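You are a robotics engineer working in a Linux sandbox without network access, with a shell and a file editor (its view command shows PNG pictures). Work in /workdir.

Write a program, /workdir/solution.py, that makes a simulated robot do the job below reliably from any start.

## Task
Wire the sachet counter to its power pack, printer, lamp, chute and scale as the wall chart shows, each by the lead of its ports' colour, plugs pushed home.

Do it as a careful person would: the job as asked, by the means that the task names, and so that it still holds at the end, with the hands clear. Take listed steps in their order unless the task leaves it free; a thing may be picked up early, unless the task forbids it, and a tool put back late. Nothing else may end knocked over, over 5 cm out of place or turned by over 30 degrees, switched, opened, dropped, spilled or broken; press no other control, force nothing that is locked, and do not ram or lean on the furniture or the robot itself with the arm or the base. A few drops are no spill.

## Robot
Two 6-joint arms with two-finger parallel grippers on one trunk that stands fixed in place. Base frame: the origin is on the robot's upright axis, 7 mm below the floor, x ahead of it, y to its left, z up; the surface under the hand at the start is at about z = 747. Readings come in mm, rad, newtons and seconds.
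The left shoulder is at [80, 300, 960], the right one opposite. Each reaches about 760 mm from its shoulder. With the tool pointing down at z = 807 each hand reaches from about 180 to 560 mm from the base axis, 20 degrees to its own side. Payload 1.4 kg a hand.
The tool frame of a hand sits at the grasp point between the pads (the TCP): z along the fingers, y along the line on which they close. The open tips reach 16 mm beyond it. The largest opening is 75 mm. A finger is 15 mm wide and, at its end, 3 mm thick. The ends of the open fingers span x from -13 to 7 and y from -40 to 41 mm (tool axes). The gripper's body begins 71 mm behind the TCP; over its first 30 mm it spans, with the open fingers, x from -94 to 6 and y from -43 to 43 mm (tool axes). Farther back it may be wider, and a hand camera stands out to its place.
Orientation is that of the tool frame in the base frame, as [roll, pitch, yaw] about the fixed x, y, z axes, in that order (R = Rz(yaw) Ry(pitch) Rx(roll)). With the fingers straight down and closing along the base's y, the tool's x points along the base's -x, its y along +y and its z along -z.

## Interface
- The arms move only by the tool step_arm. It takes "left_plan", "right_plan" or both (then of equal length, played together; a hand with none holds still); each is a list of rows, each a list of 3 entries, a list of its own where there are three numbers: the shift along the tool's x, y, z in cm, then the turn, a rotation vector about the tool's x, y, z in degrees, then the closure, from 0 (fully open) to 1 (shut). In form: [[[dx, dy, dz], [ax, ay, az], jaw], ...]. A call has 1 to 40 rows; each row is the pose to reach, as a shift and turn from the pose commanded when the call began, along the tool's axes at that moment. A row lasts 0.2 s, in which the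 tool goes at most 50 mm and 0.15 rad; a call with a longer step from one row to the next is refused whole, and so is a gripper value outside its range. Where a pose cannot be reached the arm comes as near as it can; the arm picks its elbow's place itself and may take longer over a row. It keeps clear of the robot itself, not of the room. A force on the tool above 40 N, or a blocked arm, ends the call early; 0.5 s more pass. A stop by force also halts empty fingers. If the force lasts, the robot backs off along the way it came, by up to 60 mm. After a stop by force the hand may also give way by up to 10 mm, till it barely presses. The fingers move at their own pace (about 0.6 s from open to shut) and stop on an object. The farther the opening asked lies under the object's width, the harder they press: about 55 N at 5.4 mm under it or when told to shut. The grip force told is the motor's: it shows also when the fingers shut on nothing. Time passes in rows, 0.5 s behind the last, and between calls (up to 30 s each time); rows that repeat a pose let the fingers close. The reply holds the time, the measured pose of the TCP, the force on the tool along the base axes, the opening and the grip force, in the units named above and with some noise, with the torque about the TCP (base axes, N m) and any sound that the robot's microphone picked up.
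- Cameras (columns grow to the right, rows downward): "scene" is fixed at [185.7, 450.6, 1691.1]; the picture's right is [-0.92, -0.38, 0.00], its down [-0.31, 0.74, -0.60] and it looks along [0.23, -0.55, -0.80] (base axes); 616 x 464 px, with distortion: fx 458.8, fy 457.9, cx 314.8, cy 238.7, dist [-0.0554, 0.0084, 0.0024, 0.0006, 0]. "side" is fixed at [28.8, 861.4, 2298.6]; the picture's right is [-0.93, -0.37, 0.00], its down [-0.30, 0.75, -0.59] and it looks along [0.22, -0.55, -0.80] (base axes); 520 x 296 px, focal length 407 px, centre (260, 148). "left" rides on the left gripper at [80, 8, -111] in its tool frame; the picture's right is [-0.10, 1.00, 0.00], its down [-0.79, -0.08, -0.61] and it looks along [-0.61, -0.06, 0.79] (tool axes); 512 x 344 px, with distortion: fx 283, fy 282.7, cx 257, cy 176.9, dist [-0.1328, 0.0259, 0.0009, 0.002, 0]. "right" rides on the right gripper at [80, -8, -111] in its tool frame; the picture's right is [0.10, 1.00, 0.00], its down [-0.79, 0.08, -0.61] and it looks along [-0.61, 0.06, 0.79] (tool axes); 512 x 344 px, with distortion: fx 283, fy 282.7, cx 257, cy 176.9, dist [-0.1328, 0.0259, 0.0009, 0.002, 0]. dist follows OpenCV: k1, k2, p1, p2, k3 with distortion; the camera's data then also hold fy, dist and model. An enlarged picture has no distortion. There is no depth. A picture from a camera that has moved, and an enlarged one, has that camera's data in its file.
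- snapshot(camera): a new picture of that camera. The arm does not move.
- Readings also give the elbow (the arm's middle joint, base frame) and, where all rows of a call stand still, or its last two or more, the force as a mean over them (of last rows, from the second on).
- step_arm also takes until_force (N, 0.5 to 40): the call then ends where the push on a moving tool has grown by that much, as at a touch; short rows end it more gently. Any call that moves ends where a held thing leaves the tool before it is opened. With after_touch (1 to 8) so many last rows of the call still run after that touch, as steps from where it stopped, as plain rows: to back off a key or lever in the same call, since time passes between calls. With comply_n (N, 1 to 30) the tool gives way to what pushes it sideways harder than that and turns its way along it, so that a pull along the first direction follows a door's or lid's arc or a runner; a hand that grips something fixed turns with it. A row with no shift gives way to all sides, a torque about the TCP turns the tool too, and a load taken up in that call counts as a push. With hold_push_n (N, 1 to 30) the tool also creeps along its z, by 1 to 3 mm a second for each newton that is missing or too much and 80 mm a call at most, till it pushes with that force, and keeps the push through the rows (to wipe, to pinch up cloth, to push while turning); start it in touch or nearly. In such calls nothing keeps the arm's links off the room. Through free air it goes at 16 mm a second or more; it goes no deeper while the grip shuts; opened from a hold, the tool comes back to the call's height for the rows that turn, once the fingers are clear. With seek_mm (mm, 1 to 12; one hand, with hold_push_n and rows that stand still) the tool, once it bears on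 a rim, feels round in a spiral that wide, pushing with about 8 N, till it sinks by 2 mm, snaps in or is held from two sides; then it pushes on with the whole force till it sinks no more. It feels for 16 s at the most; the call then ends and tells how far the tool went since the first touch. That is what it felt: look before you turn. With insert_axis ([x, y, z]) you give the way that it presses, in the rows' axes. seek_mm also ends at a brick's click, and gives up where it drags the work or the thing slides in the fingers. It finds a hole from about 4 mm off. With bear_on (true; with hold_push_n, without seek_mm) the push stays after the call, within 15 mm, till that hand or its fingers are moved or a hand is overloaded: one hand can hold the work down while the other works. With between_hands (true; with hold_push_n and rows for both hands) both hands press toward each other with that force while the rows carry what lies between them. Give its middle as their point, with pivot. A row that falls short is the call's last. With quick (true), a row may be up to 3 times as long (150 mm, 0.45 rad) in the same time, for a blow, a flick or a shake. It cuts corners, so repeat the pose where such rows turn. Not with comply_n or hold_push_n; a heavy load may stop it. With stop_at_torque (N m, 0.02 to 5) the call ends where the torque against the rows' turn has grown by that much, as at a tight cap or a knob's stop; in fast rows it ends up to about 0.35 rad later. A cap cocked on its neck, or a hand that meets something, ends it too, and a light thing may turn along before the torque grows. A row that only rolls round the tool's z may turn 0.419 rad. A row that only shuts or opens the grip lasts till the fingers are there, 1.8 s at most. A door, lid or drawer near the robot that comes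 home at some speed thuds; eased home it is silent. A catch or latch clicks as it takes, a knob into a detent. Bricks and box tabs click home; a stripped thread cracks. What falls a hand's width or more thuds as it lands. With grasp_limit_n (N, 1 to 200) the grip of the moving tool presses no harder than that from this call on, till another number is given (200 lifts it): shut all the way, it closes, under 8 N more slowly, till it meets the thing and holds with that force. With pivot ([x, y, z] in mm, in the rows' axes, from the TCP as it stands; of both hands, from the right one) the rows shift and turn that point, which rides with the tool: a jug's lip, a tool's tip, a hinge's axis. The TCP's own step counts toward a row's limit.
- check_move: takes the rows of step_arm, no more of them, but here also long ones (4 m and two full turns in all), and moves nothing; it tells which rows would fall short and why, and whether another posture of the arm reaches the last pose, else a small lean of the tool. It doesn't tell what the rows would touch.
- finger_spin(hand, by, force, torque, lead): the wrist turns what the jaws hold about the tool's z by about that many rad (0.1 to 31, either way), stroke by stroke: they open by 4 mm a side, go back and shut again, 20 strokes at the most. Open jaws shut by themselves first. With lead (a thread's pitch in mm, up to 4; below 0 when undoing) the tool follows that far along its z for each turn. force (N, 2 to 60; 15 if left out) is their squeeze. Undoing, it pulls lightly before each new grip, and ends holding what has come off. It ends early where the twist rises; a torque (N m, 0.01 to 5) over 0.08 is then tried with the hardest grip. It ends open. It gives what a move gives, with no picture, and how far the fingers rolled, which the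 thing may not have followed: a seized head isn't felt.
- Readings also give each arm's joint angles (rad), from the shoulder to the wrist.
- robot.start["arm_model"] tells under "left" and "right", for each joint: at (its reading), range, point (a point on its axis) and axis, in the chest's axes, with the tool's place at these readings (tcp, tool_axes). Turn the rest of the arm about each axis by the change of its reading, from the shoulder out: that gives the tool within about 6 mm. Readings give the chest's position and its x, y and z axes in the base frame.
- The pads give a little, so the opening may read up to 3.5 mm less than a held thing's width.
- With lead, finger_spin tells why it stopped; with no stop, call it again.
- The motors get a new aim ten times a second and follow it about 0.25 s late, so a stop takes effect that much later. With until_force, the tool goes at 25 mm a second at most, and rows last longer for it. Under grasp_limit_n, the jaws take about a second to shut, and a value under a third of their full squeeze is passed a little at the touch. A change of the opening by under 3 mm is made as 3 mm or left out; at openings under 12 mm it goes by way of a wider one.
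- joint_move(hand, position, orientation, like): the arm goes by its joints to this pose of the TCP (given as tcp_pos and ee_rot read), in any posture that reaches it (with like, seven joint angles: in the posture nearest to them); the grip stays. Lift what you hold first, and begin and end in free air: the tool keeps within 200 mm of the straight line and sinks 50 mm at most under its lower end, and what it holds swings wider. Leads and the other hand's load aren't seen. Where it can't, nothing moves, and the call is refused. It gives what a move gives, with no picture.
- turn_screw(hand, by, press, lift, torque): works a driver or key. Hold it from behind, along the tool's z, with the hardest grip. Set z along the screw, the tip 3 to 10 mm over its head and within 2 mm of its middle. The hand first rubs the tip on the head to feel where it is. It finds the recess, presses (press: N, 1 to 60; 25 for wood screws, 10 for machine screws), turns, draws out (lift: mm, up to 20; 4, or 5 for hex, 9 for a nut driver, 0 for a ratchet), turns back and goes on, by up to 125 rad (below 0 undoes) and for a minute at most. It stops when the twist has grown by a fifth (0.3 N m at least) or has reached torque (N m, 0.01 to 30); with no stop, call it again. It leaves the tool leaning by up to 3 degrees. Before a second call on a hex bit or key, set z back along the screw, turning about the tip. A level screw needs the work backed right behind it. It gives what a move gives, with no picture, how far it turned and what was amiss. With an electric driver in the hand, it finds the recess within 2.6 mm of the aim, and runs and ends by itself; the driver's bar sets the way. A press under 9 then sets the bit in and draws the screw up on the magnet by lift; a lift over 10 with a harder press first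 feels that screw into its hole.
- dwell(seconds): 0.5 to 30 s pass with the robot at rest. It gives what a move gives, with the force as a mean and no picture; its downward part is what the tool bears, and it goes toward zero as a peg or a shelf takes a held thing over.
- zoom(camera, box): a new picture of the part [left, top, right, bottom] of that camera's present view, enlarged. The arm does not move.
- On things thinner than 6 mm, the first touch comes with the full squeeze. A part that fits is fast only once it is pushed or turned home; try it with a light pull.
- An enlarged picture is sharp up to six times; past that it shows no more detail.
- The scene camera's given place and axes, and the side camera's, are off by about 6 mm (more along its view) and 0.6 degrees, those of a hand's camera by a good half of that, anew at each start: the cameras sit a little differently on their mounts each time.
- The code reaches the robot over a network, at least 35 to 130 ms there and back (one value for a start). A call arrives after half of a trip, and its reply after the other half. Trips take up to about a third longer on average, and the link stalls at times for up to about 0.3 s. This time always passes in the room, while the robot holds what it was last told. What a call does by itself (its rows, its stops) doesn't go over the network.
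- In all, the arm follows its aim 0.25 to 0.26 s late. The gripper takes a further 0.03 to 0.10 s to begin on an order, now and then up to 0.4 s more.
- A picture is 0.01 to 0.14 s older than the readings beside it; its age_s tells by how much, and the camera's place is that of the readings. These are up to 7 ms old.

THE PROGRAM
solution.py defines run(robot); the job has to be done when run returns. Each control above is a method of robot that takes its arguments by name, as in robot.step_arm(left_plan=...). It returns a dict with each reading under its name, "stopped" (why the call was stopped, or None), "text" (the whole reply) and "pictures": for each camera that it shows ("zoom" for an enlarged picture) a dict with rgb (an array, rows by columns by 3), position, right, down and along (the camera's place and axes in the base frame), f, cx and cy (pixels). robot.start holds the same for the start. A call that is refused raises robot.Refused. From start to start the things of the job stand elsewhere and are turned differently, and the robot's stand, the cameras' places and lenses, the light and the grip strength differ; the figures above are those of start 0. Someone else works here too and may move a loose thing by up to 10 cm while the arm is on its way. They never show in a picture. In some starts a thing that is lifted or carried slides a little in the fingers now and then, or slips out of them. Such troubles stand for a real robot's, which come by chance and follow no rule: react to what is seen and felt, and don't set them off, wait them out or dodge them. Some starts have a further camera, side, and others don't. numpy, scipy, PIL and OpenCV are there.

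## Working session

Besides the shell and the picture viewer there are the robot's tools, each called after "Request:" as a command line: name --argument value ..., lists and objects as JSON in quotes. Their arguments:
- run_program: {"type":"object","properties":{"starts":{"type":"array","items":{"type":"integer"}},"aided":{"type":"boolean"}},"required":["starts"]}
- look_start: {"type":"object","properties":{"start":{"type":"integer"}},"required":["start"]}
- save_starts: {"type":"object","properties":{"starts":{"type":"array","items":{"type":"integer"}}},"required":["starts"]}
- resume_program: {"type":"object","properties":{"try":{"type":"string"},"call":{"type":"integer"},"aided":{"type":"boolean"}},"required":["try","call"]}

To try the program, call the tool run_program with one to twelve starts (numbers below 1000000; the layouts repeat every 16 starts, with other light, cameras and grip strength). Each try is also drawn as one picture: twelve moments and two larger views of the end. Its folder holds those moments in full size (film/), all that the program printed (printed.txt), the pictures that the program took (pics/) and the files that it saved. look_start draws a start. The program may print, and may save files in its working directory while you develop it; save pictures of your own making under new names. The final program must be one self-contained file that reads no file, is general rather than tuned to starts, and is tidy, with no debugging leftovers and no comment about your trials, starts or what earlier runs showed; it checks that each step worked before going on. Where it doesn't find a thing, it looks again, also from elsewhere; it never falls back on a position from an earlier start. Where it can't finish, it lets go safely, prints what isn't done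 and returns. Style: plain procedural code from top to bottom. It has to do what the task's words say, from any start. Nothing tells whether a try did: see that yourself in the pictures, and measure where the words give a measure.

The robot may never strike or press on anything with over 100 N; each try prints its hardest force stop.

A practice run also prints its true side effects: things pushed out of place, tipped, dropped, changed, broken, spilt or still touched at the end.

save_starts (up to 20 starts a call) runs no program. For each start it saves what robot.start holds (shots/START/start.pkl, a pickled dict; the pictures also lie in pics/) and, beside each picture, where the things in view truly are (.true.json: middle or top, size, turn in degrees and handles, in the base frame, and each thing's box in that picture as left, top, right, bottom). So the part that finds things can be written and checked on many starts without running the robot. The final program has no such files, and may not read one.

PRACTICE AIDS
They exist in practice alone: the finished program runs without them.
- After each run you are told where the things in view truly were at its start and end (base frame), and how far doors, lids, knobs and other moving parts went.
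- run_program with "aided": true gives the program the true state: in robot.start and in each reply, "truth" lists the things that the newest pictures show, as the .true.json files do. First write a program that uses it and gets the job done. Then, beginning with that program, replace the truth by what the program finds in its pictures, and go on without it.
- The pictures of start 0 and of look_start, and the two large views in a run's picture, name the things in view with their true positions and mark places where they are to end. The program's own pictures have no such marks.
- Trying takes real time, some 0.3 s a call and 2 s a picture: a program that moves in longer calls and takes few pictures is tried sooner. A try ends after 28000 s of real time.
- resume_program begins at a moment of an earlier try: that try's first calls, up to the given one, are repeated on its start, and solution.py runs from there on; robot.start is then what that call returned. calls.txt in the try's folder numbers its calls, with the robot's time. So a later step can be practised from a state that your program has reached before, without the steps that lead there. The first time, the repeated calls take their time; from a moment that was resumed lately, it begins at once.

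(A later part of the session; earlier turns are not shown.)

```bash
cd /workdir; ls; wc -l src/*.py; cat final.py lint.py
```

```text
a.txt
b.txt
bd.sh
cache
cordfit.pkl
ed.py
final.py
final_1.py
lg.sh
lib.py
lint.py
missed.pkl
mont.py
mp.py
mv.sh
off.py
pics
poses.pkl
res.sh
res2.sh
runs
sh.py
shots
sm.sh
snaps.py
solution.py
src
src_022
src_023
src_024
src_028
src_031
src_032
src_041
src_048
src_050
src_handover
src_v1
start0
t1.py
t10.py
t11.py
t12.py
t13.py
t14.py
t15.py
t16.py
t17.py
t18.py
t19.py
t2.py
t20.py
t21.py
t22.py
t23.py
t24.py
t25.py
t26.py
t3.py
t30.py
t31.py
t32.py
t33.py
t34.py
t35.py
t36.py
t4.py
t40.py
t41.py
t42.py
t43.py
t44.py
t45.py
t46.py
t47.py
t48.py
t5.py
t50.py
t51.py
t52.py
t53.py
t54.py
t55.py
t56.py
t57.py
t58.py
t59.py
t6.py
t60.py
t61.py
t62.py
t63.py
t64.py
t65.py
t66.py
t67.py
t68.py
t69.py
t7.py
t70.py
t71.py
t8.py
t9.py
tab.py
tr.py
v
views.pkl
x29.py
x33.py
   361 src/a_base.py
   361 src/b_cal.py
   160 src/c_plan.py
   253 src/d_see.py
    79 src/dev.py
    52 src/e1.py
    48 src/e2.py
    33 src/e3.py
    20 src/e4.py
    88 src/e5.py
    34 src/e6.py
     8 src/e7.py
    69 src/e8.py
    67 src/e9.py
   403 src/e_grip.py
   368 src/f_plan.py
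    33 src/kin0.py
    87 src/mot0.py
    90 src/vis0.py
     6 src/x1.py
  2620 total
import glob,re
s=''.join(open(f).read()+'\n\n' for f in sorted(glob.glob('/workdir/src/[a-f]_*.py')))
s=''.join(l for l in s.splitlines(True) if not l.rstrip().endswith('# DEV'))
s=re.sub(r'\n{4,}','\n\n\n',s).rstrip()+'\n'
assert 'dev_' not in s and 'DEV\n' not in s and 'truth' not in s
open('/workdir/solution.py','w').write(s); print(len(s.splitlines()),'lines; longest',max(map(len,s.splitlines())))
import ast,builtins,sys
src=open(sys.argv[1] if len(sys.argv)>1 else 'solution.py').read(); tree=ast.parse(src)
top=set(dir(builtins)); defs=set()
for n in tree.body:
    if isinstance(n,(ast.FunctionDef,ast.ClassDef)): defs.add(n.name)
    elif isinstance(n,(ast.Import,ast.ImportFrom)): defs|={(a.asname or a.name).split('.')[0] for a in n.names}
    else: defs|={x.id for x in ast.walk(n) if isinstance(x,ast.Name) and isinstance(x.ctx,ast.Store)}
used={x.id for x in ast.walk(tree) if isinstance(x,ast.Name) and isinstance(x.ctx,ast.Load)}
for n in tree.body:
    if isinstance(n,ast.FunctionDef):
        loc={x.id for x in ast.walk(n) if isinstance(x,ast.Name) and isinstance(x.ctx,ast.Store)}|{x.arg for x in ast.walk(n) if isinstance(x,ast.arg)}|{x.name for x in ast.walk(n) if isinstance(x,(ast.FunctionDef,ast.ExceptHandler))}
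        ld={x.id for x in ast.walk(n) if isinstance(x,ast.Name) and isinstance(x.ctx,ast.Load)}
        if ld-loc-defs-top: print('undefined in',n.name,ld-loc-defs-top)
        un={v for v in loc-ld-{n.name,None,'_'}}
        if un and not n.name.startswith('dev'): print('unused in',n.name,un)
print('unused',{d for d in defs-used if not d.startswith('dev')})
```

```bash
cd /workdir; cat src/e_grip.py
```

```text
# ---------------------------------------------------------------- taking and laying down

def grip_pose(pitch, along, roll=0, flip=0, radius=RADIUS, opening=0.0):
    """The tool in the frame of a thing that lies on the table, with the open fingers touching the table."""
    lean, tilt = np.radians(pitch), np.radians(roll)
    height = 6.5 * abs(np.sin(lean)) + 16 * np.cos(lean) - radius / np.cos(tilt) + (opening / 2 + 3) * abs(np.tan(tilt))
    return pose(turn("x", tilt), [along, 0, 0]) @ tool(flip, pitch, [0, 0, height])


def plugging_grip(skew=0, pitch=LEAN):
    return pose(turn("z", np.radians(skew)), [-6, 0, 0]) @ grip_pose(pitch, -6.5)


def opening_for(colour, behind=0.0, grip=np.eye(4)):
    """How far the fingers open to take a lead this far behind its plug."""
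    return 15.0 if behind else WIDTH[colour] + 12 + 18 * abs(grip[0, 1])


def above(T, height=LIFT):
    """A pose over T; a hand that leans aside draws back along that lean."""
    aside = T[:3, 1] * T[2, 1]
    return shifted(T, -height * aside[0], -height * aside[1], height)


def ports_of(colour):
    """The ports that a lead is plugged into."""
    return [port for port in S["plugged"] if COLOURS[port % 5] == colour]


def tether_of(colour, behind=0.0):
    """Where a lead is already plugged in, and how far from there the hand may carry it."""
    return (cord_start(ports_of(colour)[0]), LEAD - behind - 65) if ports_of(colour) else None


def apart_from(plug, colour, points):
    """The points that do not belong to this plug."""
    x, y, _ = apply(inv(plug), points).T
    return points[box_distance(x - PIN[colour] / 2, y, BODY + PIN[colour] / 2, WIDTH[colour] / 2, 1) > 2]


def free_room(colour, thing, behind, grip, clouds):
    """How far the other leads stay from a grasp. Those that hang in the air are less surely placed."""
    others = np.concatenate([apart_from(thing, colour, clouds[other]) if other in ("black", "white") and not behind else clouds[other]
                             for other in clouds if other != colour])
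    doubt = np.clip((others[:, 2] - TABLE - 8) / 2, 0, 5)
    return (distance_to(thing @ grip, opening_for(colour, behind, grip), others) - doubt).min(initial=50.0)


def sight_plug(hand, colour, guess, spread, reach):
    """Takes a close picture of a plug; gives its pose and the line of sight."""
    view = look_at(hand, guess[:3, 3], reach)
    plug, match = fit_plug(view, colour, guess, spread)
    if match < 0.8:
        plug, match = max((plug, match), fit_plug(view, colour, guess, 2 * np.array(spread)), key=lambda fit: fit[1])
    if match < 0.6:
        raise Trouble("the %s plug is not where it was expected" % colour)
    ray = plug[:3, 3] - view["camera"][:3, 3]
    return plug, ray / np.linalg.norm(ray)


def find_again(move):
    """Looks from close by for the plug or piece of cord that is to be taken. From there, shadows pass for black."""
    hand, colour, thing = move["hand"], move["colour"], move["thing"]
    layers, clouds = make_map([look_at(hand, thing[:3, 3], 70)])
    found = [cord_at(clouds[colour], thing[:2, 3], heading_of(thing))] if move["behind"] else find_plugs(layers, clouds, colour)
    del clouds["black"]
    for now in found:
        if now is not None and np.linalg.norm(gap(now, thing) * [40, 40, 40, 1, 1, 1]) < 22:
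            dev_print("  again", gap(now, thing)[2:5] * [57, 1, 1], free_room(colour, now, move["behind"], move["grip"], clouds))  # DEV
            if free_room(colour, now, move["behind"], move["grip"], clouds) < -2:
                raise Trouble("another lead is in the way of the %s one" % colour)
            return now
    S["sighted"] = [] if move["behind"] else found
    raise Trouble("the %s lead does not lie as it seemed to" % colour)


def check_held(hand, colour, behind=0.0, flat=True):
    """Raises unless the fingers hold a cord, a plug, or, with flat, a plug the right way up."""
    least, most = (WIDTH[colour] - 3.5, WIDTH[colour] + 1) if flat else (2 * RADIUS - 3.5, 2 * WIDTH[colour] - 12)
    if not (EMPTY if behind else least) < S["reply"][hand + "_width"] < (2 * CORD + 1 if behind else most):
        raise Trouble("the fingers do not hold the %s lead" % colour)


def is_flat(colour):
    return WIDTH[colour] > 2 * RADIUS


def slant(move):
    """About how many degrees a flat plug is from lying flat, told by its width between the fingers."""
    width, flat = S["reply"][move["hand"] + "_width"], WIDTH[move["colour"]]
    if move["behind"] or not is_flat(move["colour"]):
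        return 0
    if 2 * RADIUS - 3.5 < width < flat - 3.5:
        return 90
    return 35 if flat + 1 < width < flat + 4 and abs(move["grip"][2, 1]) < 0.1 else 0


def pick_up(move, thing, height=LIFT):
    """Lowers the fingers to the table around a thing, shuts and lifts them. Tells how far ahead it sits in them."""
    hand, goal = move["hand"], thing @ move["grip"]
    if room_at(hand, goal, S["opening"][hand]) < 0:
        raise Trouble("no room to take the %s lead" % move["colour"])
    S["sighted"], aim = [], goal
    settle(hand, above(goal, 16), TIPS, [1.8, 1.8, 4])
    for _ in range(2):
        steer(hand, shifted(aim, z=2), TIPS)
        settle(hand, aim, TIPS, [2, 2, 3], 2)
        press(hand, aim, TIPS, [0, 0, -5.5 - 9 * abs(goal[2, 1]) if move["behind"] else -3.5])
        dev_print("  down", gap(here(hand), goal) * [57, 57, 57, 1, 1, 1])  # DEV
        miss = (apply(here(hand), TIPS) - apply(goal, TIPS))[:2]
        if abs(miss @ goal[:2, 1]) < 2.5 or not move["behind"]:
            break
        aim = shifted(goal, *(-0.7 * miss))
    set_fingers(hand, 0.0)
    if slant(move):
        S["on edge"].add(move["port"])
    along = apply(move["grip"] @ inv(here(hand)), thing[:3, 3])[0]
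    dev_print("  shut", S["reply"][hand + "_width"], along)  # DEV
    check_held(hand, move["colour"], move["behind"], move["target"] is None)
    glide(hand, above(goal, height), 14)
    check_held(hand, move["colour"], move["behind"], move["target"] is None)
    return along


def release(hand, place, height=LIFT):
    """Opens the hand and lifts it off a place. A bent cord stays wedged in it until it is wide open.

    A hand that lies on its side first draws its lower finger out and rights itself.
    """
    opening = max(S["opening"][hand], min(S["reply"][hand + "_width"] + 13, 30))
    set_fingers(hand, opening)
    if abs(place[2, 1]) > 0.7:
        out = best_pose(hand, [place @ pose(np.eye(3), [0, 0, -back]) for back in (30, 15, 0)])
        play(hand, between(hand, S["aim"][hand], joints_for(hand, out), 15.0))
        righting = np.r_[np.cross([0, 0, 1], place[:3, 1]) / np.linalg.norm(place[:2, 1]) * np.arcsin(place[2, 1]), 0, 0, 0]
        place = best_pose(hand, [nudge(out, share * righting) for share in (0.8, 0.6, 0.3, 0)])
    for rise in (min(18, height), height):
        q = joints_for(hand, best_pose(hand, [shifted(above(place, rise), x=x) for x in (0, -rise / 3, rise / 3)], 4))
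        play(hand, between(hand, S["aim"][hand], q, 15.0))
        S["opening"][hand] = max(opening, min(opening + 2 * clearance(hand, q, opening) - 6, 60))


def carry_height(move, clouds):
    """How high a lead is carried. Lifting a cord far from its plug twists it, and may turn a flat plug onto its edge."""
    colour, grip, step = move["colour"], move["grip"], gap(move["target"], move["thing"])
    below = {**clouds, **dict.fromkeys(move["over"], np.zeros((0, 3)))}
    for height in (24, 34, 44) if is_flat(colour) and move["behind"] > 90 else ():
        way = [above(nudge(move["thing"], share * step) @ grip, height) for share in np.linspace(0, 1, 21)]
        if all(room_at(move["hand"], T, 17.0) > 8 and free_room(colour, T @ inv(grip), move["behind"], grip, below) > 3 for T in way):
            return height
    return LIFT


def bend_cord(move):
    """Pulls a plugged lead gently taut, square to the plug in the hand. The bend that stays props that plug flat."""
    hand, tether, lengths = move["hand"], tether_of(move["colour"]), np.arange(LEAD - 135, LEAD, 10)
    spin, bend, roll = np.radians([90 * move["tipping"], 100, (slant(move) - 90 + SPRING_BACK) * move["tipping"]])
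    grip = pose(turn("x", spin) @ turn("y", bend) @ turn("x", roll), [0, 0, 0]) @ shifted(move["grip"], x=BODY + BOOT)

    def merit(way):
        turning = np.linalg.norm(gap(way[0], move["target"] @ move["grip"])[:3])
        return min(25, room_at(hand, way[0], 17.0), room_at(hand, way[-1], 17.0)) - 10 * turning

    cords = [pose(turn("z", heading) @ turn("y", -rise), tether[0])
             for heading in np.radians(range(120, 241, 10)) for rise in np.radians([35, 45, 55, 65])]
    way = max(([cord @ shifted(grip, x=length) for length in lengths] for cord in cords), key=merit)
    dev_print("  bend", move["tipping"], gap(way[1], way[0])[3:], merit(way))  # DEV
    travel(hand, way[0], tether)
    for T in itertools.takewhile(lambda T: room_at(hand, T, 17.0) > 5, way[1:]):
        glide(hand, T)
        held_back = np.linalg.norm(T[:3, 3] - tether[0]) - np.linalg.norm(here(hand)[:3, 3] - tether[0])
        dev_print("  taut", round(np.linalg.norm(T[:3, 3] - tether[0])), held_back, S["reply"][hand + "_wrist_force"])  # DEV
        if held_back > 17:
            break
    glide(hand, way[0])
    check_held(hand, move["colour"], flat=False)


def shift_lead(move, clouds):
    """Takes a plug, or the cord behind it, from above and lays it where it is easier to get at."""
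    hand, colour, grip, height = move["hand"], move["colour"], move["grip"], carry_height(move, clouds)
    S["opening"][hand] = opening_for(colour, move["behind"])
    travel(hand, above(move["thing"] @ grip))
    pick_up(move, find_again(move), height)
    if move["tipping"]:
        S["on edge"].discard(move["port"])
        if not slant(move):
            raise Trouble("the %s plug lies flat after all" % colour)
        if ports_of(colour):
            bend_cord(move)
    goal = shifted(move["target"] @ grip, z=2 + 6 * abs(grip[2, 1]) + 10 * (hand in S["stopped"]))
    if height < LIFT:
        glide(hand, above(goal, height))
    else:
        travel(hand, above(goal), tether_of(colour, move["behind"]))
    glide(hand, above(goal, 10), 14)
    settle(hand, goal, TIPS, [8, 8, 3], 2)
    dev_print("  laid", height, gap(here(hand), goal) * [57, 57, 57, 1, 1, 1], S["reply"][hand + "_width"])  # DEV
    release(hand, goal)


# ---------------------------------------------------------------- plugging in

def sight_port(hand, port, plug):
    """Where this hand finds the port's seat, judged by the plates around it. plug hides a part of them."""
    view = look_at(hand, port_place(port), 70)
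    solids = [apply(seat(other), solid) for other in S["plugged"] for solid in plug_solids(COLOURS[other % 5])[:2]]
    solids += [apply(plug, solid) for solid in plug_solids(COLOURS[port % 5])]
    view["free"] *= 1 - cover(view, view["camera"], solids, 1.5)
    arm = np.eye(6)
    arm[3:, :3] = np.cross(np.eye(3), port_place(port) - view["camera"][:3, 3]).T
    prior, camera = arm.T @ np.diag(np.array([0.008, 0.008, 0.008, 3, 2, 2]) ** -2.0) @ arm, view["camera"]
    for blur in (3, 2, 2, 1, 1, 0, 0):
        plates = {other: match_plate(view, camera, port_place(other), COLOURS[other % 5], blur) for other in range(10)}
        plates = {other: plate for other, plate in plates.items()
                  if plate and plate["quality"] > (0.25 if blur else 0.6) and (other % 5 or blur < 3)}
        share = {other: 1.0 if other == port else 0.2 for other in plates}
        H = prior + sum(share[other] * plate["H"] for other, plate in plates.items())
        b = sum(share[other] * plate["b"] for other, plate in plates.items()) - prior @ gap(camera, view["camera"])
        camera = nudge(camera, np.linalg.solve(H, b))
    dev_print("  port", port, gap(view["camera"] @ inv(camera) @ seat(port), seat(port))[3:], {k: round(p["quality"], 2) for k, p in plates.items()})  # DEV
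    return view["camera"] @ inv(camera) @ seat(port)


def least_lean(T):
    """How far the hand has to lean back from the pose T for its knuckle to stay off the counter."""
    x, _, z = apply(T, KNUCKLE)
    return (x + 1) / z


def leaned(T, tip, lean):
    R = turn("y", -max(lean, least_lean(T)))
    return T @ pose(R, tip - R @ tip)


def push_home(hand, home, tip, pin):
    """Pushes a plug that touches its port, harder and harder while it goes in, till it snaps home. One that binds is rocked.

    After the snap it follows through. Then it eases off, and tells how far the plug is short of its seat.
    """
    def short():
        return apply(home, tip)[0] - apply(here(hand), tip)[0]

    strained = 0
    for force, lean in PUSHES:
        if force > 13 and short() > pin - 2.5 or force > 21 and short() > 5.5 or short() < -8:
            break
        if force > 21:
            press_harder(hand, force)
        else:
            press(hand, shifted(leaned(home, tip, lean), x=min(5 - short(), 2)), tip, [force, 0, 0], 4)
            strained = force
        dev_print("  push", force, apply(here(hand), tip) - apply(home, tip) + [pin, 0, 0], turn("z", -S["cal"][0]) @ S["reply"][hand + "_wrist_force"], gap(here(hand), home)[:3] * 57)  # DEV
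        if S["snaps"] or S["reply"]["stopped"] or S["reply"][hand + "_width"] < 2 * RADIUS - 3.5:
            break
    if S["snaps"] and force < 21 and not S["reply"]["stopped"]:
        strained = min(force + 3, 20)
        press(hand, shifted(home, x=min(5 - short(), 2)), tip, [strained, 0, 0], 3)
        dev_print("  follow", strained, apply(here(hand), tip) - apply(home, tip) + [pin, 0, 0], felt_push(hand))  # DEV
    rest = shifted(home, *(apply(here(hand), tip) - apply(home, tip)))
    if S["reply"]["stopped"]:
        strained = 0
    if hand not in S["stopped"]:
        press(hand, rest, tip, [1, 0, 0], 1)
    while hand in S["stopped"] and felt_push(hand) > 3 and strained > -15:
        strained -= np.clip(felt_push(hand) / 2, 2, 8)
        press(hand, shifted(rest, x=5 * min(strained, 0)), tip, [max(strained, 0), 0, 0], 1)
        dev_print("  ease", strained, felt_push(hand), apply(here(hand), tip) - apply(home, tip) + [pin, 0, 0], gap(here(hand), home)[:3] * 57)  # DEV
    return short()


def leave_port(hand, port):
    S["plugged"] = sorted({*S["plugged"], port})
    if S["snaps"]:
        S["snapped"][port] = OUT_AFTER_SNAP
    set_fingers(hand, opening_for(COLOURS[port % 5]))
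    glide(hand, shifted(here(hand), x=-25, z=45), 14)


def take_plug(move):
    """Takes a plug from behind, after two close looks from different sides. Gives it in the tool frame."""
    hand, colour = move["hand"], move["colour"]
    S["opening"][hand] = opening_for(colour, 0, move["grip"])
    travel(hand, best_pose(hand, [above(move["thing"] @ plugging_grip(move["skew"], pitch), 65) for pitch in (15, 25, 35, LEAN)]))
    first, steep = sight_plug(hand, colour, find_again(move), [0.1, 2, 4, 4, 1.5, 0.1], 30)
    move["grip"] = inv(first) @ best_pose(hand, [first @ plugging_grip(move["skew"] + more) for more in (0, 6, -6, 12, -12)], 6)
    S["opening"][hand] = opening_for(colour, 0, move["grip"])
    travel(hand, above(first @ move["grip"], 26))
    plug, flat = sight_plug(hand, colour, first, [3, 3, 1.5, 0.1, 2, 3.5], 26)
    along = np.linalg.lstsq(np.c_[flat, steep], first[:3, 3] - plug[:3, 3], rcond=None)[0][0]
    ahead = pick_up(move, pose(turn("z", np.radians(heading_of(plug))), plug[:3, 3] + flat * np.clip(along, -7, 7)))
    return inv(plugging_grip()) @ pose(np.eye(3), [ahead, 0, 0])


def plug_in(hand, port, held):
    """Carries the held plug to its port, lines it up by sight and pushes it in.

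    A push that misses the hole tells by touch how far ahead the plug sits in the fingers.
    """
    colour, grip = COLOURS[port % 5], plugging_grip()
    before = best_pose(hand, [shifted(seat(port) @ inv(held), x=x) for x in (-55, -45, -35, -25)])
    away = min(PIN[colour] + 20, seat(port)[0, 3] - (before @ held)[0, 3])
    travel(hand, shifted(before, z=24), tether_of(colour))
    glide(hand, shifted(seat(port) @ inv(held), x=-away, z=-2), 10)
    for _ in range(5):
        check_held(hand, colour)
        plug, _ = sight_plug(hand, colour, here(hand) @ held, [1.5, 3, 0.8, 1, 0.5, 1.5], 19)
        held = inv(here(hand)) @ plug
        dev_print("  held", gap(grip @ held, np.eye(4)) * [57, 57, 57, 1, 1, 1], S["reply"][hand + "_width"])  # DEV
        home, tip = sight_port(hand, port, plug) @ inv(held), apply(held, [BODY + PIN[colour], 0, 0])
        if least_lean(home) > 0.12 or np.abs(gap(grip @ held, np.eye(4))[:3]).max() > 0.2:
            raise Trouble("the %s plug sits askew in the fingers" % colour)
        dev_print("  lean", max(0, least_lean(home)) * 57, apply(home, KNUCKLE)[0])  # DEV
        home = leaned(home, tip, 0)
        S["snaps"] = 0
        settle(hand, shifted(home, x=-PIN[colour] - 3), tip, [2, 0.9, 0.9])
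        steer(hand, shifted(home, x=-PIN[colour] + 2), tip)
        dev_print("  touch", apply(here(hand), tip) - apply(home, tip) + [PIN[colour], 0, 0])  # DEV
        check_held(hand, colour)
        short = push_home(hand, home, tip, PIN[colour])
        if short < 5 or S["snaps"]:
            leave_port(hand, port)
            return S["snaps"] or check_port(port)
        if hand in S["stopped"]:
            break
        for pull in (4, 8, 12, 16):
            if apply(here(hand), tip)[0] > apply(home, tip)[0] - PIN[colour] + 2.5:
                press(hand, shifted(home, x=-PIN[colour]), tip, [-pull, 0, 0], 4)
                dev_print("  pull", pull, apply(here(hand), tip) - apply(home, tip) + [PIN[colour], 0, 0])  # DEV
        if apply(here(hand), tip)[0] > apply(home, tip)[0] - PIN[colour] + 2.5:
            push_home(hand, home, tip, PIN[colour])
            leave_port(hand, port)
            return check_port(port)
        glide(hand, shifted(home, x=-away), 7)
        held = held @ pose(np.eye(3), [0.8 * np.clip(short - PIN[colour], -2.5, 6), 0, 0])
    raise Trouble("the %s plug does not go in" % colour)


def hands_for(port):
    """The hands that can plug into this port, the nearer one first."""
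    home = seat(port) @ plugging_grip()
    able = [hand for hand in SIDE if joint_room(joints_for(hand, home)) > 0.15 and room_at(hand, shifted(home, x=-30), 17.0) > 5]
    return sorted(able, key=lambda hand: abs(joints_for(hand, home)[0]))


def sight_seated(hand, port):
    """Looks at a port from above. Gives its seat and how far the plug stands out of it, or None without a plug."""
    y = port_place(port)[1]
    S["opening"][hand] = opening_for(COLOURS[port % 5])
    travel(hand, best_pose(hand, [tool(0, pitch, [x, y, 70]) for pitch, x in ((0, -108), (12, -95), (25, -80), (LEAN, -60))]))
    home = sight_port(hand, port, seat(port))
    view = look_at(hand, home[:3, 3], 32)
    fits = [fit_plug(view, COLOURS[port % 5], shifted(home, x=-out), [0.5, 1, 1, 1.2, 0.4, 0.3]) for out in (0, 3, 6, 9)]
    plug, match = max(fits, key=lambda fit: fit[1])
    dev_print("seated", port, home[0, 3] - plug[0, 3], [round(fit[1], 2) for fit in fits])  # DEV
    return home, home[0, 3] - plug[0, 3] if match > 0.6 else None


def push_again(hand, port, home, out):
    """Grips a plug that stands out of its port and pushes it home."""
    colour, grip = COLOURS[port % 5], shifted(plugging_grip(), x=-2)
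    travel(hand, shifted(home @ grip, x=-out - 20, z=35))
    settle(hand, shifted(home @ grip, x=-out - 4, z=16), TIPS, [2, 1.5, 3])
    settle(hand, shifted(home @ grip, x=-out), TIPS, [2, 1.2, 1.5])
    set_fingers(hand, 0.0)
    check_held(hand, colour)
    S["snaps"] = 0
    push_home(hand, home @ grip, apply(inv(grip), [BODY + PIN[colour], 0, 0]), PIN[colour])
    leave_port(hand, port)


def check_port(port):
    """Makes sure that a plug is home: heard to snap, and seen at its seat. Forgets it if it has come out."""
    def is_home():
        return out is not None and port in S["snapped"] and out < S["snapped"][port]

    hand = hands_for(port)[0]
    make_way_for(hand)
    home, out = sight_seated(hand, port)
    if out is not None and not is_home():
        push_again(hand, port, home, out)
        home, out = sight_seated(hand, port)
    if out is None:
        S["plugged"].remove(port)
        S["snapped"].pop(port, None)
    return is_home()


def let_go(hand):
    """After a mishap: puts down what the hand holds, opens it and draws it back."""
    if is_parked(hand):
        return
    now, width = here(hand), S["reply"][hand + "_width"]
    x, _, z = apply(now, TIPS)
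    stops = [now]
    if S["opening"][hand] == 0 and width > EMPTY and z > TABLE + 15 and x < -2 * BODY - 2:
        lower = [shifted(now, x=min(0, -75 - x), z=share * (TABLE + 6 - z)) for share in (0, 0.25, 0.5, 0.75, 1)]
        stops += itertools.takewhile(lambda T: room_at(hand, T, width) > 0, lower)
    for T in stops:
        play(hand, between(hand, S["aim"][hand], joints_for(hand, T), 8.0))
    release(hand, stops[-1], np.clip(40 - lowest(hand, stops[-1]), 10, 75))
```

```bash
cd /workdir; cat src/f_plan.py
```

```text
# ---------------------------------------------------------------- choosing the next move

def survey(first):
    """Pictures of the whole table, from both hands in turn and from other places each time."""
    views = []
    for hand in sorted(SIDE, key=lambda hand: hand != first):
        make_way_for(hand)
        y = 200 * SIDE[hand] - 10 + 35 * np.sin(2.4 * S["surveys"])
        near = [tool(0, pitch, [x, y, 195]) for pitch in (-12, 0, 15) for x in range(-280, -150, 10)]
        near = [T for T in near if apply(bench_in_base(S["cal"]) @ T, camera_mount(hand)[:3, 3])[0] > TRUNK_FRONT + 10]
        far = [tool(0, pitch, [-160, y, 195]) for pitch in (0, 10, 20)]
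        for poses in (far, near) if hand == first else (near, far):
            travel(hand, best_pose(hand, poses))
            if S["opening"][hand] and set_fingers(hand, 0.0) > EMPTY:
                raise Trouble("a lead hangs in the %s hand" % hand)
            views += [look(hand, box) for box in ((0, 0, 300, 202), (212, 0, 512, 202))]
    S["surveys"] += 1
    return views


def on_table(places):
    return np.c_[places, np.full(len(places), TABLE + 5)]


def loose_ends(colour, layers, clouds):
    """The ends of a lead that are still to be plugged in. Adds the lead's hidden parts to its cloud."""
    ports = sorted((port for port in range(10) if COLOURS[port % 5] == colour), key=lambda port: port_place(port)[1])
    free = [port for port in ports if port not in S["plugged"]]
    if not free or len(clouds[colour]) < 30:
        return []
    seen = [next((near for near in S["sighted"] if np.linalg.norm(near[:2, 3] - plug[:2, 3]) < 10), plug)
            for plug in find_plugs(layers, clouds, colour)[:4]]
    middle, readings = clouds[colour][len(clouds[colour]) // 2, :2], []
    for plugs in itertools.combinations(seen, min(len(seen), len(free))):
        known = [plug[:2, 3] for plug in plugs] + [cord_start(port)[:2] for port in ports if port not in free]
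        readings.append((list(plugs), trace(clouds[colour], *(known or [trace(clouds[colour], middle)[-1]]))))
    plugs, line = max(readings, key=lambda reading: min(STEP * len(reading[1]), 0.7 * LEAD))
    hidden = max(0.0, LEAD - STEP * len(line) - BODY * (2 - len(free))) * len(known[:1])
    lines = [line, line[::-1]] if plugs else [line[::-1], line]
    ends = [{"colour": colour, "plug": plug, "line": line, "hidden": hidden * (plug is None)}
            for plug, line, _ in zip(plugs + [None, None], lines, free)]
    for end, port in zip(sorted(ends, key=lambda end: end["line"][0, 1]), free):
        end["port"] = port
    outlines = [apply(plug, solid)[:, :2] for plug in plugs for solid in plug_solids(colour)]
    clouds[colour] = np.concatenate([clouds[colour], *map(on_table, [line] + outlines)])
    return ends


def inside(places):
    """How far places are from the table's edges."""
    return np.min([to_edge(places), places[..., 0] - MAP_CORNER[0], places[..., 1] - MAP_CORNER[1]], axis=0)


def openness(places):
    """How far places are from the table's edges and from under the robot's trunk."""
    ahead = apply(bench_in_base(S["cal"]), on_table(places))[:, 0] - TRUNK_FRONT - 30
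    return np.min([inside(places), ahead, places[:, 1] - MAP_CORNER[1] - 50], axis=0)


def plan_spots():
    """A grid of places and headings for laying a plug down, and how surely each hand can take it there."""
    grid = np.stack(np.meshgrid(np.arange(-230.0, -35, 20), np.arange(-460.0, 401, 25), np.arange(-180.0, 180, 20), indexing="ij"), -1)
    S["spots"], S["handy"] = grid.reshape(-1, 3), {}
    for hand in SIDE:
        able = [room_at(hand, lying(*spot) @ plugging_grip(), 29.0) > 6 for spot in S["spots"]]
        surely = uniform_filter(np.reshape(able, grid.shape[:3]) * 1.0, 3, mode=["nearest", "nearest", "wrap"]).ravel()
        S["handy"][hand] = NearestNDInterpolator(S["spots"], surely * (1 + np.array(able)) / 2)


def direction(headings):
    return np.c_[np.cos(np.radians(headings)), np.sin(np.radians(headings))]


def dragged(line, held, plugged, shifts, turns):
    """How a lead lies when its point number held is shifted and turned in each of these ways, and once it is let go.

    The lead is a chain of springy links that rubs on the table; points are complex numbers here.
    """
    nodes, shifts, turns = line @ [1, 1j], shifts @ [[1], [1j]], np.radians(turns)[:, None]
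    order, links = np.arange(len(nodes)), np.diff(nodes)
    chain, bends = np.tri(len(nodes), len(links), -1), np.diff(np.eye(len(links) + 2)[2:], axis=0)
    springs = SPRING * bends.T * np.where(order[:-2], 1, 50) @ bends
    friction = np.select([order < 2, order >= len(nodes) - 2], [PLUG_DRAG, 1e4 if plugged else PLUG_DRAG], 1)
    start = np.r_[line[0], np.unwrap(np.angle(links))]
    state, now, speed, lies = start + 0 * turns, nodes + 0 * turns, 0 * turns, {}
    for share in np.arange(1, 29) / 20:
        gripped = np.isin(order - held, (0, 1)) & (share <= 1)
        weight = 1e4 * gripped + friction * (np.abs(order - held) / 36 if share <= 1 else 1) / (speed + 0.6)
        miss = gripped * (now - nodes[held] - share * shifts - (nodes - nodes[held]) * np.exp(1j * share * turns))
        J = np.dstack([np.ones(now.shape), np.full(now.shape, 1j), 1j * chain * np.diff(now)[:, None]])
        weighted = J.conj().transpose(0, 2, 1) * weight[:, None]
        pull = (weighted @ miss[..., None]).real + ((state - SET * start) @ springs)[..., None]
        step = np.linalg.solve((weighted @ J).real + springs, pull)[..., 0]
        state = state - step / np.maximum(1, np.abs(step[:, 2:]).max(1, keepdims=True) / 0.3)
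        after = state[:, :2] @ [[1], [1j]] + np.abs(links) * np.exp(1j * state[:, 2:]) @ chain.T
        now, speed = after, np.abs(after - now)
        lies["held" if share <= 1 else "let go"] = np.dstack([now.real, now.imag])
    return lies["held"], lies["let go"]


def bends_of(lines):
    return wrap(np.diff(bearing(np.diff(lines, axis=-2))))


def hazard(lines, port):
    """What speaks against these lies of a lead: near the table's edge or the devices, out of reach, kinked or curled."""
    bends = bends_of(lines)
    curl = bends.sum(1) * np.sign(port_place(port)[1] - port_place((port + 5) % 10)[1])
    one, other = np.triu_indices(lines.shape[1], 7)
    apart = np.linalg.norm(lines[:, one] - lines[:, other], axis=2).min(1, initial=50)
    return (3 * np.maximum(0, 45 - inside(lines[:, [0, -1]])).sum(1) + np.maximum(0, 25 - inside(lines).min(1))
            + 0.5 * np.maximum(0, 50 - openness(lines[:, -1])) + 0.2 * np.maximum(0, lines[..., 0].max(1) + 40)
            + 0.3 * np.maximum(0, np.abs(bends).max(1) - 25) + 0.2 * np.maximum(0, np.abs(curl - 75) - 125) + 0.8 * (50 - apart))


def carry(end, behind, thing, places, headings):
    """The cost of carrying a lead to these places, and the spots where its plug then comes to lie.

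    Sharp bends stay in the cord and may twist a flat plug onto its edge.
    """
    line, tether, turns = end["line"][::3], tether_of(end["colour"], behind), wrap(headings - heading_of(thing))
    cost = (np.linalg.norm(places - thing[:2, 3], axis=1) / 100) ** 2 + np.abs(turns) * behind / 1000
    if tether:
        cost += 1000 * (np.linalg.norm(places - tether[0][:2], axis=1) > tether[1])
    if len(line) < 5:
        return cost, np.c_[places, headings]
    bent, lines = dragged(line, round((behind - end["hidden"]) / 3 / STEP), bool(tether), places - thing[:2, 3], turns)
    kinks = np.maximum(0, np.abs(bends_of(bent)) - np.maximum(20, np.abs(bends_of(line)))).sum(1)
    cost += kinks * (0.4 if is_flat(end["colour"]) else 0.15)
    headings = bearing(lines[:, 0] - lines[:, 1])
    cost += np.maximum(0, hazard(lines, end["port"]) - hazard(line[None], end["port"]) / 2)
    return cost, np.c_[lines[:, 0] + end["hidden"] * direction(headings), headings]


def detour(colour, places):
    """How far places lie to the left or right of both ports of a lead."""
    right, left = sorted(port_place(port)[1] for port in range(10) if COLOURS[port % 5] == colour)
    return np.maximum(places[:, 1] - left, right - places[:, 1])


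def crossings(end, layers, clouds):
    """For each lead that lies over this one, how far behind the plug it does so."""
    along = np.arange(0, max(1, STEP * (len(end["line"]) - 1) - HANG / 2 * len(ports_of(end["colour"]))))
    line = np.array([np.interp(along, STEP * np.arange(len(end["line"])), part) for part in end["line"].T]).T
    shown, over = sample(layers[end["colour"]], line - MAP_CORNER), {}
    for other in COLOURS:
        if other != end["colour"] and len(clouds[other]):
            apart, nearest = cKDTree(clouds[other][:, :2]).query(line)
            hanging = (clouds[other][nearest, 2] > TABLE + 12) | (len(ports_of(other)) == 2)
            under = (apart < 3) & (hanging | (shown < 0.4 * np.median(shown)))
            if under.any():
                over[other] = along[under] + end["hidden"]
    return over


def beyond(start, places, points):
    """How far the straight ways from start to these places go past a cloud of points."""
    first = np.full(90, np.inf)
    for spread in (-3, 0, 3):
        np.minimum.at(first, np.int32((bearing(points - start) + spread) % 360 // 4) % 90, np.linalg.norm(points - start, axis=1))
    return np.linalg.norm(places - start, axis=1) - first[np.int32(bearing(places - start) % 360 // 4) % 90]


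def tangle_cost(end, behind, start, places, clouds):
    """What speaks against carrying a lead that lies under others: it lifts them, or hooks round them."""
    cost = np.zeros(len(places))
    for other, along in end["over"].items():
        finished, points = len(ports_of(other)) == 2, clouds[other][:, :2]
        cost += max(0, 130 - np.abs(along - behind).min()) * (0.1 if finished else 0.2)
        cost += 3 * max(0, 60 - to_edge(points).min()) * (not ports_of(other))
        if along.max() > behind:
            for outside, weight in ((-np.inf, 6), (25, 30), (75, 120)) if finished else ((-np.inf, 35),):
                cost += weight * np.clip(beyond(start, places, points[detour(end["colour"], points) > outside]) / 50, 0, 1)
    return cost


def tried_cost(colour, kind, places):
    earlier = [place for other, done, place in S["tried"] if (other, done) == (colour, kind)]
    return 14 * np.exp(-(cdist(places, np.reshape(earlier, (-1, 2))) / 35) ** 2).sum(1)


def plug_moves(end, clouds):
    """The ways to plug this end in as it lies."""
    colour, plug, goal, moves = end["colour"], end["plug"], cord_start(end["port"])[None, :2], []
    way = min(60, carry(end, 0, plug, goal, np.zeros(1))[0][0]) + tangle_cost(end, 0, plug[:2, 3], goal, clouds)[0]
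    for (rank, hand), skew in itertools.product(enumerate(hands_for(end["port"])), SKEWS):
        grip = plugging_grip(skew)
        free = free_room(colour, plug, 0, grip, clouds)
        room = min(room_at(hand, above(plug @ grip, height), opening_for(colour, 0, grip)) for height in (0, LIFT / 2, LIFT))
        if room > 5 and free > 2.5:
            cost = way + 150 * (end["port"] in S["on edge"]) + 2 * rank + 0.25 * abs(skew) + 0.5 * max(0, 14 - room) + max(0, 7 - free)
            cost += tried_cost(colour, "plug", [plug[:2, 3]])[0]
            moves.append(dict(end, hand=hand, thing=plug, behind=0, grip=grip, skew=skew, target=None, cost=cost))
    return moves


def steep_grips(end, clouds):
    """The ways to take this end from above, by its plug or by its cord: for each hand and turn, the best."""
    colour, line = end["colour"], end["line"]
    things = [(0, end["plug"])] + [(STEP * k + end["hidden"], cord_at(clouds[colour], line[k], bearing(line[k - 2] - line[k + 2])))
                                   for k in range(9, len(line) - 14, 3)]
    for behind, thing in things:
        if thing is None or openness(thing[None, :2, 3])[0] < (-25 if to_edge(thing[:2, 3]) > 12 else np.inf):
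            continue
        opening, best = opening_for(colour, behind), {}
        around = dict(clouds, own=on_table(line[np.abs(STEP * np.arange(len(line)) + end["hidden"] - behind) > 60]))
        for flip, (pitch, roll) in itertools.product((0, 180), TILTS[:4] if end["port"] in S["on edge"] else TILTS):
            along = -10 * np.sin(np.radians(pitch)) * (-1 if flip else 1)
            grip = shifted(grip_pose(pitch, along, roll, flip, CORD if behind else RADIUS, opening), y=roll / (7 if behind else 22))
            free = free_room(colour, thing, behind, grip, around)
            for hand in SIDE if free > 2.5 else []:
                room = min(room_at(hand, above(thing @ grip, height), opening) for height in (0, LIFT))
                cost = 0.1 * abs(pitch) + 0.2 * abs(roll) + 0.5 * max(0, 16 - room) + max(0, 7 - free)
                cost += tried_cost(colour, "take", [thing[:2, 3]])[0]
                if behind:
                    cost += 6 + 0.04 * behind + 0.9 * abs(roll) + 0.8 * max(0, pitch - 20)
                    cost += 0.2 * max(0, behind + HANG + 40 - LEAD) * len(ports_of(colour)) + 60 * (end["port"] in S["on edge"])
                if room > 4 and cost < best.get((hand, flip), {"cost": np.inf})["cost"]:
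                    best[hand, flip] = dict(end, hand=hand, thing=thing, behind=behind, grip=grip, cost=cost)
        if best:
            yield list(best.values())


def spot_costs(end, clouds, spots):
    """How badly each spot suits this end's plug."""
    colour, places, ahead = end["colour"], spots[:, :2], direction(spots[:, 2])
    others = cKDTree(np.concatenate([clouds[other][:, :2] for other in clouds if other != colour]))
    clear = np.min([others.query(places + along * ahead)[0] + bonus for along, bonus in ((-40, 10), (-15, 0), (5, 0), (25, 5))], axis=0)
    cost = 30 * (1 - np.max([S["handy"][hand](spots) for hand in hands_for(end["port"])], axis=0))
    cost += np.maximum(0, 36 - clear) + np.maximum(0, 40 - openness(places)) + np.maximum(0, places[:, 0] + 70)
    for other in COLOURS:
        if len(ports_of(other)) == 2:
            outside = detour(colour, clouds[other])
            cost += 40 * (detour(colour, places) > outside[outside > 75].min(initial=np.inf) - 20)
    return cost + tried_cost(colour, "lay", places) + 0.02 * np.linalg.norm(places - cord_start(end["port"])[:2], axis=1)


def tipping_side(end):
    """The way to roll a plug that stands on its edge: with the curl of a plugged lead, else each way in turn."""
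    tether = tether_of(end["colour"])
    if not tether:
        return (-1) ** (S["surveys"] // 2)
    return 1 if bends_of(end["line"][::3]).sum() < 60 * np.sign(tether[0][1] - port_place(end["port"])[1]) else -1


def shift_moves(end, clouds, limit):
    """The ways to lay this end down elsewhere that cost less than limit. A rough guess picks those worth working out."""
    headings, line, suits, moves = S["spots"][:, 2], end["line"], spot_costs(end, clouds, S["spots"]), []
    for grips in steep_grips(end, clouds):
        behind, thing = grips[0]["behind"], grips[0]["thing"]
        tipping = tipping_side(end) if end["port"] in S["on edge"] and not behind else 0
        tip = pose(turn("x", TIP * tipping), [0, 0, 9 * abs(tipping)])
        places = S["spots"][:, :2] - behind * direction(headings)
        base = 12 + np.maximum(0, 20 - openness(places)) + 1000 * (np.abs(wrap(headings - heading_of(thing))) > 120)
        base += np.maximum(tangle_cost(end, behind, thing[:2, 3], places, clouds),
                           tangle_cost(end, behind, line[0], cord_start(end["port"])[None, :2], clouds))
        if tipping:
            astray = np.abs(wrap(bearing(line[-1] - places) - headings - 80 * tipping))
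            base += 2 * np.maximum(0, astray - 35) if ports_of(end["colour"]) else 40
        to_plug = line[0] - places
        trailing = np.abs(wrap(headings - bearing(to_plug))) + np.maximum(0, behind - end["hidden"] + 30 - np.linalg.norm(to_plug, axis=1))
        rough = base + suits + max(0, behind - 35) * trailing / 400 + 0.08 * np.linalg.norm(places - thing[:2, 3], axis=1)
        picks = [pick for pick in np.argsort(rough)[:500] if min(move["cost"] for move in grips) + rough[pick] < limit + 25]
        if not picks:
            continue
        cost, landed = carry(end, behind, thing, places[picks], headings[picks])
        cost += base[picks] + spot_costs(end, clouds, landed)
        for move, best in itertools.product(grips, np.argsort(cost)):
            target = lying(*places[picks[best]], headings[picks[best]], CORD if behind else RADIUS) @ tip
            if (move["cost"] + cost[best] < limit
                    and all(room_at(move["hand"], above(target @ move["grip"], height), 29.0) > 12 for height in (0, LIFT))
                    and free_room(end["colour"], target, behind, move["grip"], clouds) > 0):
                limit = move["cost"] + cost[best]
                moves.append(dict(move, target=target, landed=landed[best], tipping=tipping, cost=limit))
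    return moves


def next_move(ends, layers, clouds):
    """The best move. Leads on top come first, and those near the devices, as the others will hang over them."""
    best = {"cost": np.inf}
    seated = [apply(seat(port), solid) for port in S["plugged"] for solid in plug_solids(COLOURS[port % 5])[:2]]
    clouds = dict(clouds, seated=np.concatenate(seated + [np.zeros((0, 3))]))
    for end in ends:
        end["over"], out = crossings(end, layers, clouds), -end["line"][:, 0].mean()
        end["depth"] = 0.7 * out + 0.2 * min(out, 110) + 40 * sum(not ports_of(other) for other in end["over"])
    for end in ends:
        begun = ports_of(end["colour"]) or any(colour == end["colour"] for colour, _, _ in S["tried"][-1:])
        waiting = 80 + end["depth"] - min(other["depth"] for other in ends if not ports_of(other["colour"]) or other is end)
        end["turn"] = (0 if begun else waiting) + 20 * (end["port"] < 5 and not ports_of(end["colour"]))
        end["turn"] += 10 * max(0, sum(colour == end["colour"] for colour, _, _ in S["tried"]) - 36)
    for end in sorted(ends, key=lambda end: end["turn"]):
        moves = plug_moves(end, clouds) if end["plug"] is not None else []
        limit = min([best["cost"] - end["turn"]] + [move["cost"] for move in moves])
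        if limit > 12:
            moves += shift_moves(end, clouds, limit)
        dev_print("  end", end["colour"], end["port"], end["line"][0].round(), end["plug"] is not None, round(end["hidden"]), {c: (int(a.min()), int(a.max())) for c, a in end["over"].items()}, round(end["turn"]), [(m["hand"][0], m["behind"], m["target"] is None, round(m["cost"])) for m in moves[-2:]])  # DEV
        best = min([best] + [dict(move, cost=move["cost"] + end["turn"]) for move in moves], key=lambda move: move["cost"])
    return best if "hand" in best else None


# ---------------------------------------------------------------- the job

def do_next_move():
    """Looks the table over and makes the move that helps most. A try that fails is remembered twice."""
    views = survey(min(SIDE, key=is_parked))
    if "spots" not in S:
        find_edge(views)
        plan_spots()
    layers, clouds = make_map(views)
    ends = [end for colour in COLOURS for end in loose_ends(colour, layers, clouds)]
    move = next_move(ends, layers, clouds)
    dev_move(views, clouds, ends, move)  # DEV
    S["idle"] = 0 if move else S["idle"] + 1
    if move is None:
        raise Trouble("no lead can be taken as it lies")
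    make_way_for(move["hand"])
    if move["target"] is None:
        S["tried"] += [(move["colour"], "plug", move["thing"][:2, 3])] * 2
        plug_in(move["hand"], move["port"], take_plug(move))
    else:
        S["tried"] += [(move["colour"], "lay", move["landed"][:2])]
        S["tried"] += [(move["colour"], "take", move["thing"][:2, 3])] * 2
        shift_lead(move, clouds)
    S["tried"].pop()


def attempt(step, *arguments):
    """Runs a step. If it fails, says why and brings the hands back to a safe state."""
    try:
        return step(*arguments)
    except (Trouble, S["robot"].Refused) as trouble:
        print("Setback:", trouble)
        dev_print("TROUBLE", trouble)  # DEV
        for hand in SIDE:
            let_go(hand)
    return None


def wire_up():
    """Makes moves till all plugs are in or nothing more helps. Then looks at them all, and gives those that are home."""
    for _ in range(MOVES - S["surveys"]):
        while S["suspect"]:
            attempt(check_port, S["suspect"].pop())
        if len(S["plugged"]) == 10 or S["idle"] == 5:
            break
        attempt(do_next_move)
    return [port for port in sorted(S["plugged"], key=lambda port: port_place(port)[1]) if attempt(check_port, port)]


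def run(robot):
    home = []
    try:
        get_ready(robot)
        for _ in range(3):
            home = wire_up()
            if len(home) == 10 and not S["suspect"]:
                break
        for hand in SIDE:
            S["opening"][hand] = OPEN
            attempt(park, hand)
    except (Trouble, robot.Refused) as trouble:
        print("Giving up:", trouble)
    for port in sorted(set(range(10)) - set(home)):
        print("Not done: the %s plug is not seen home in the %s." % (COLOURS[port % 5], DEVICES[port - 5] if port > 4 else "counter"))
    print("%d of 10 plugs are home." % len(home))
    dev_end(home)  # DEV
```

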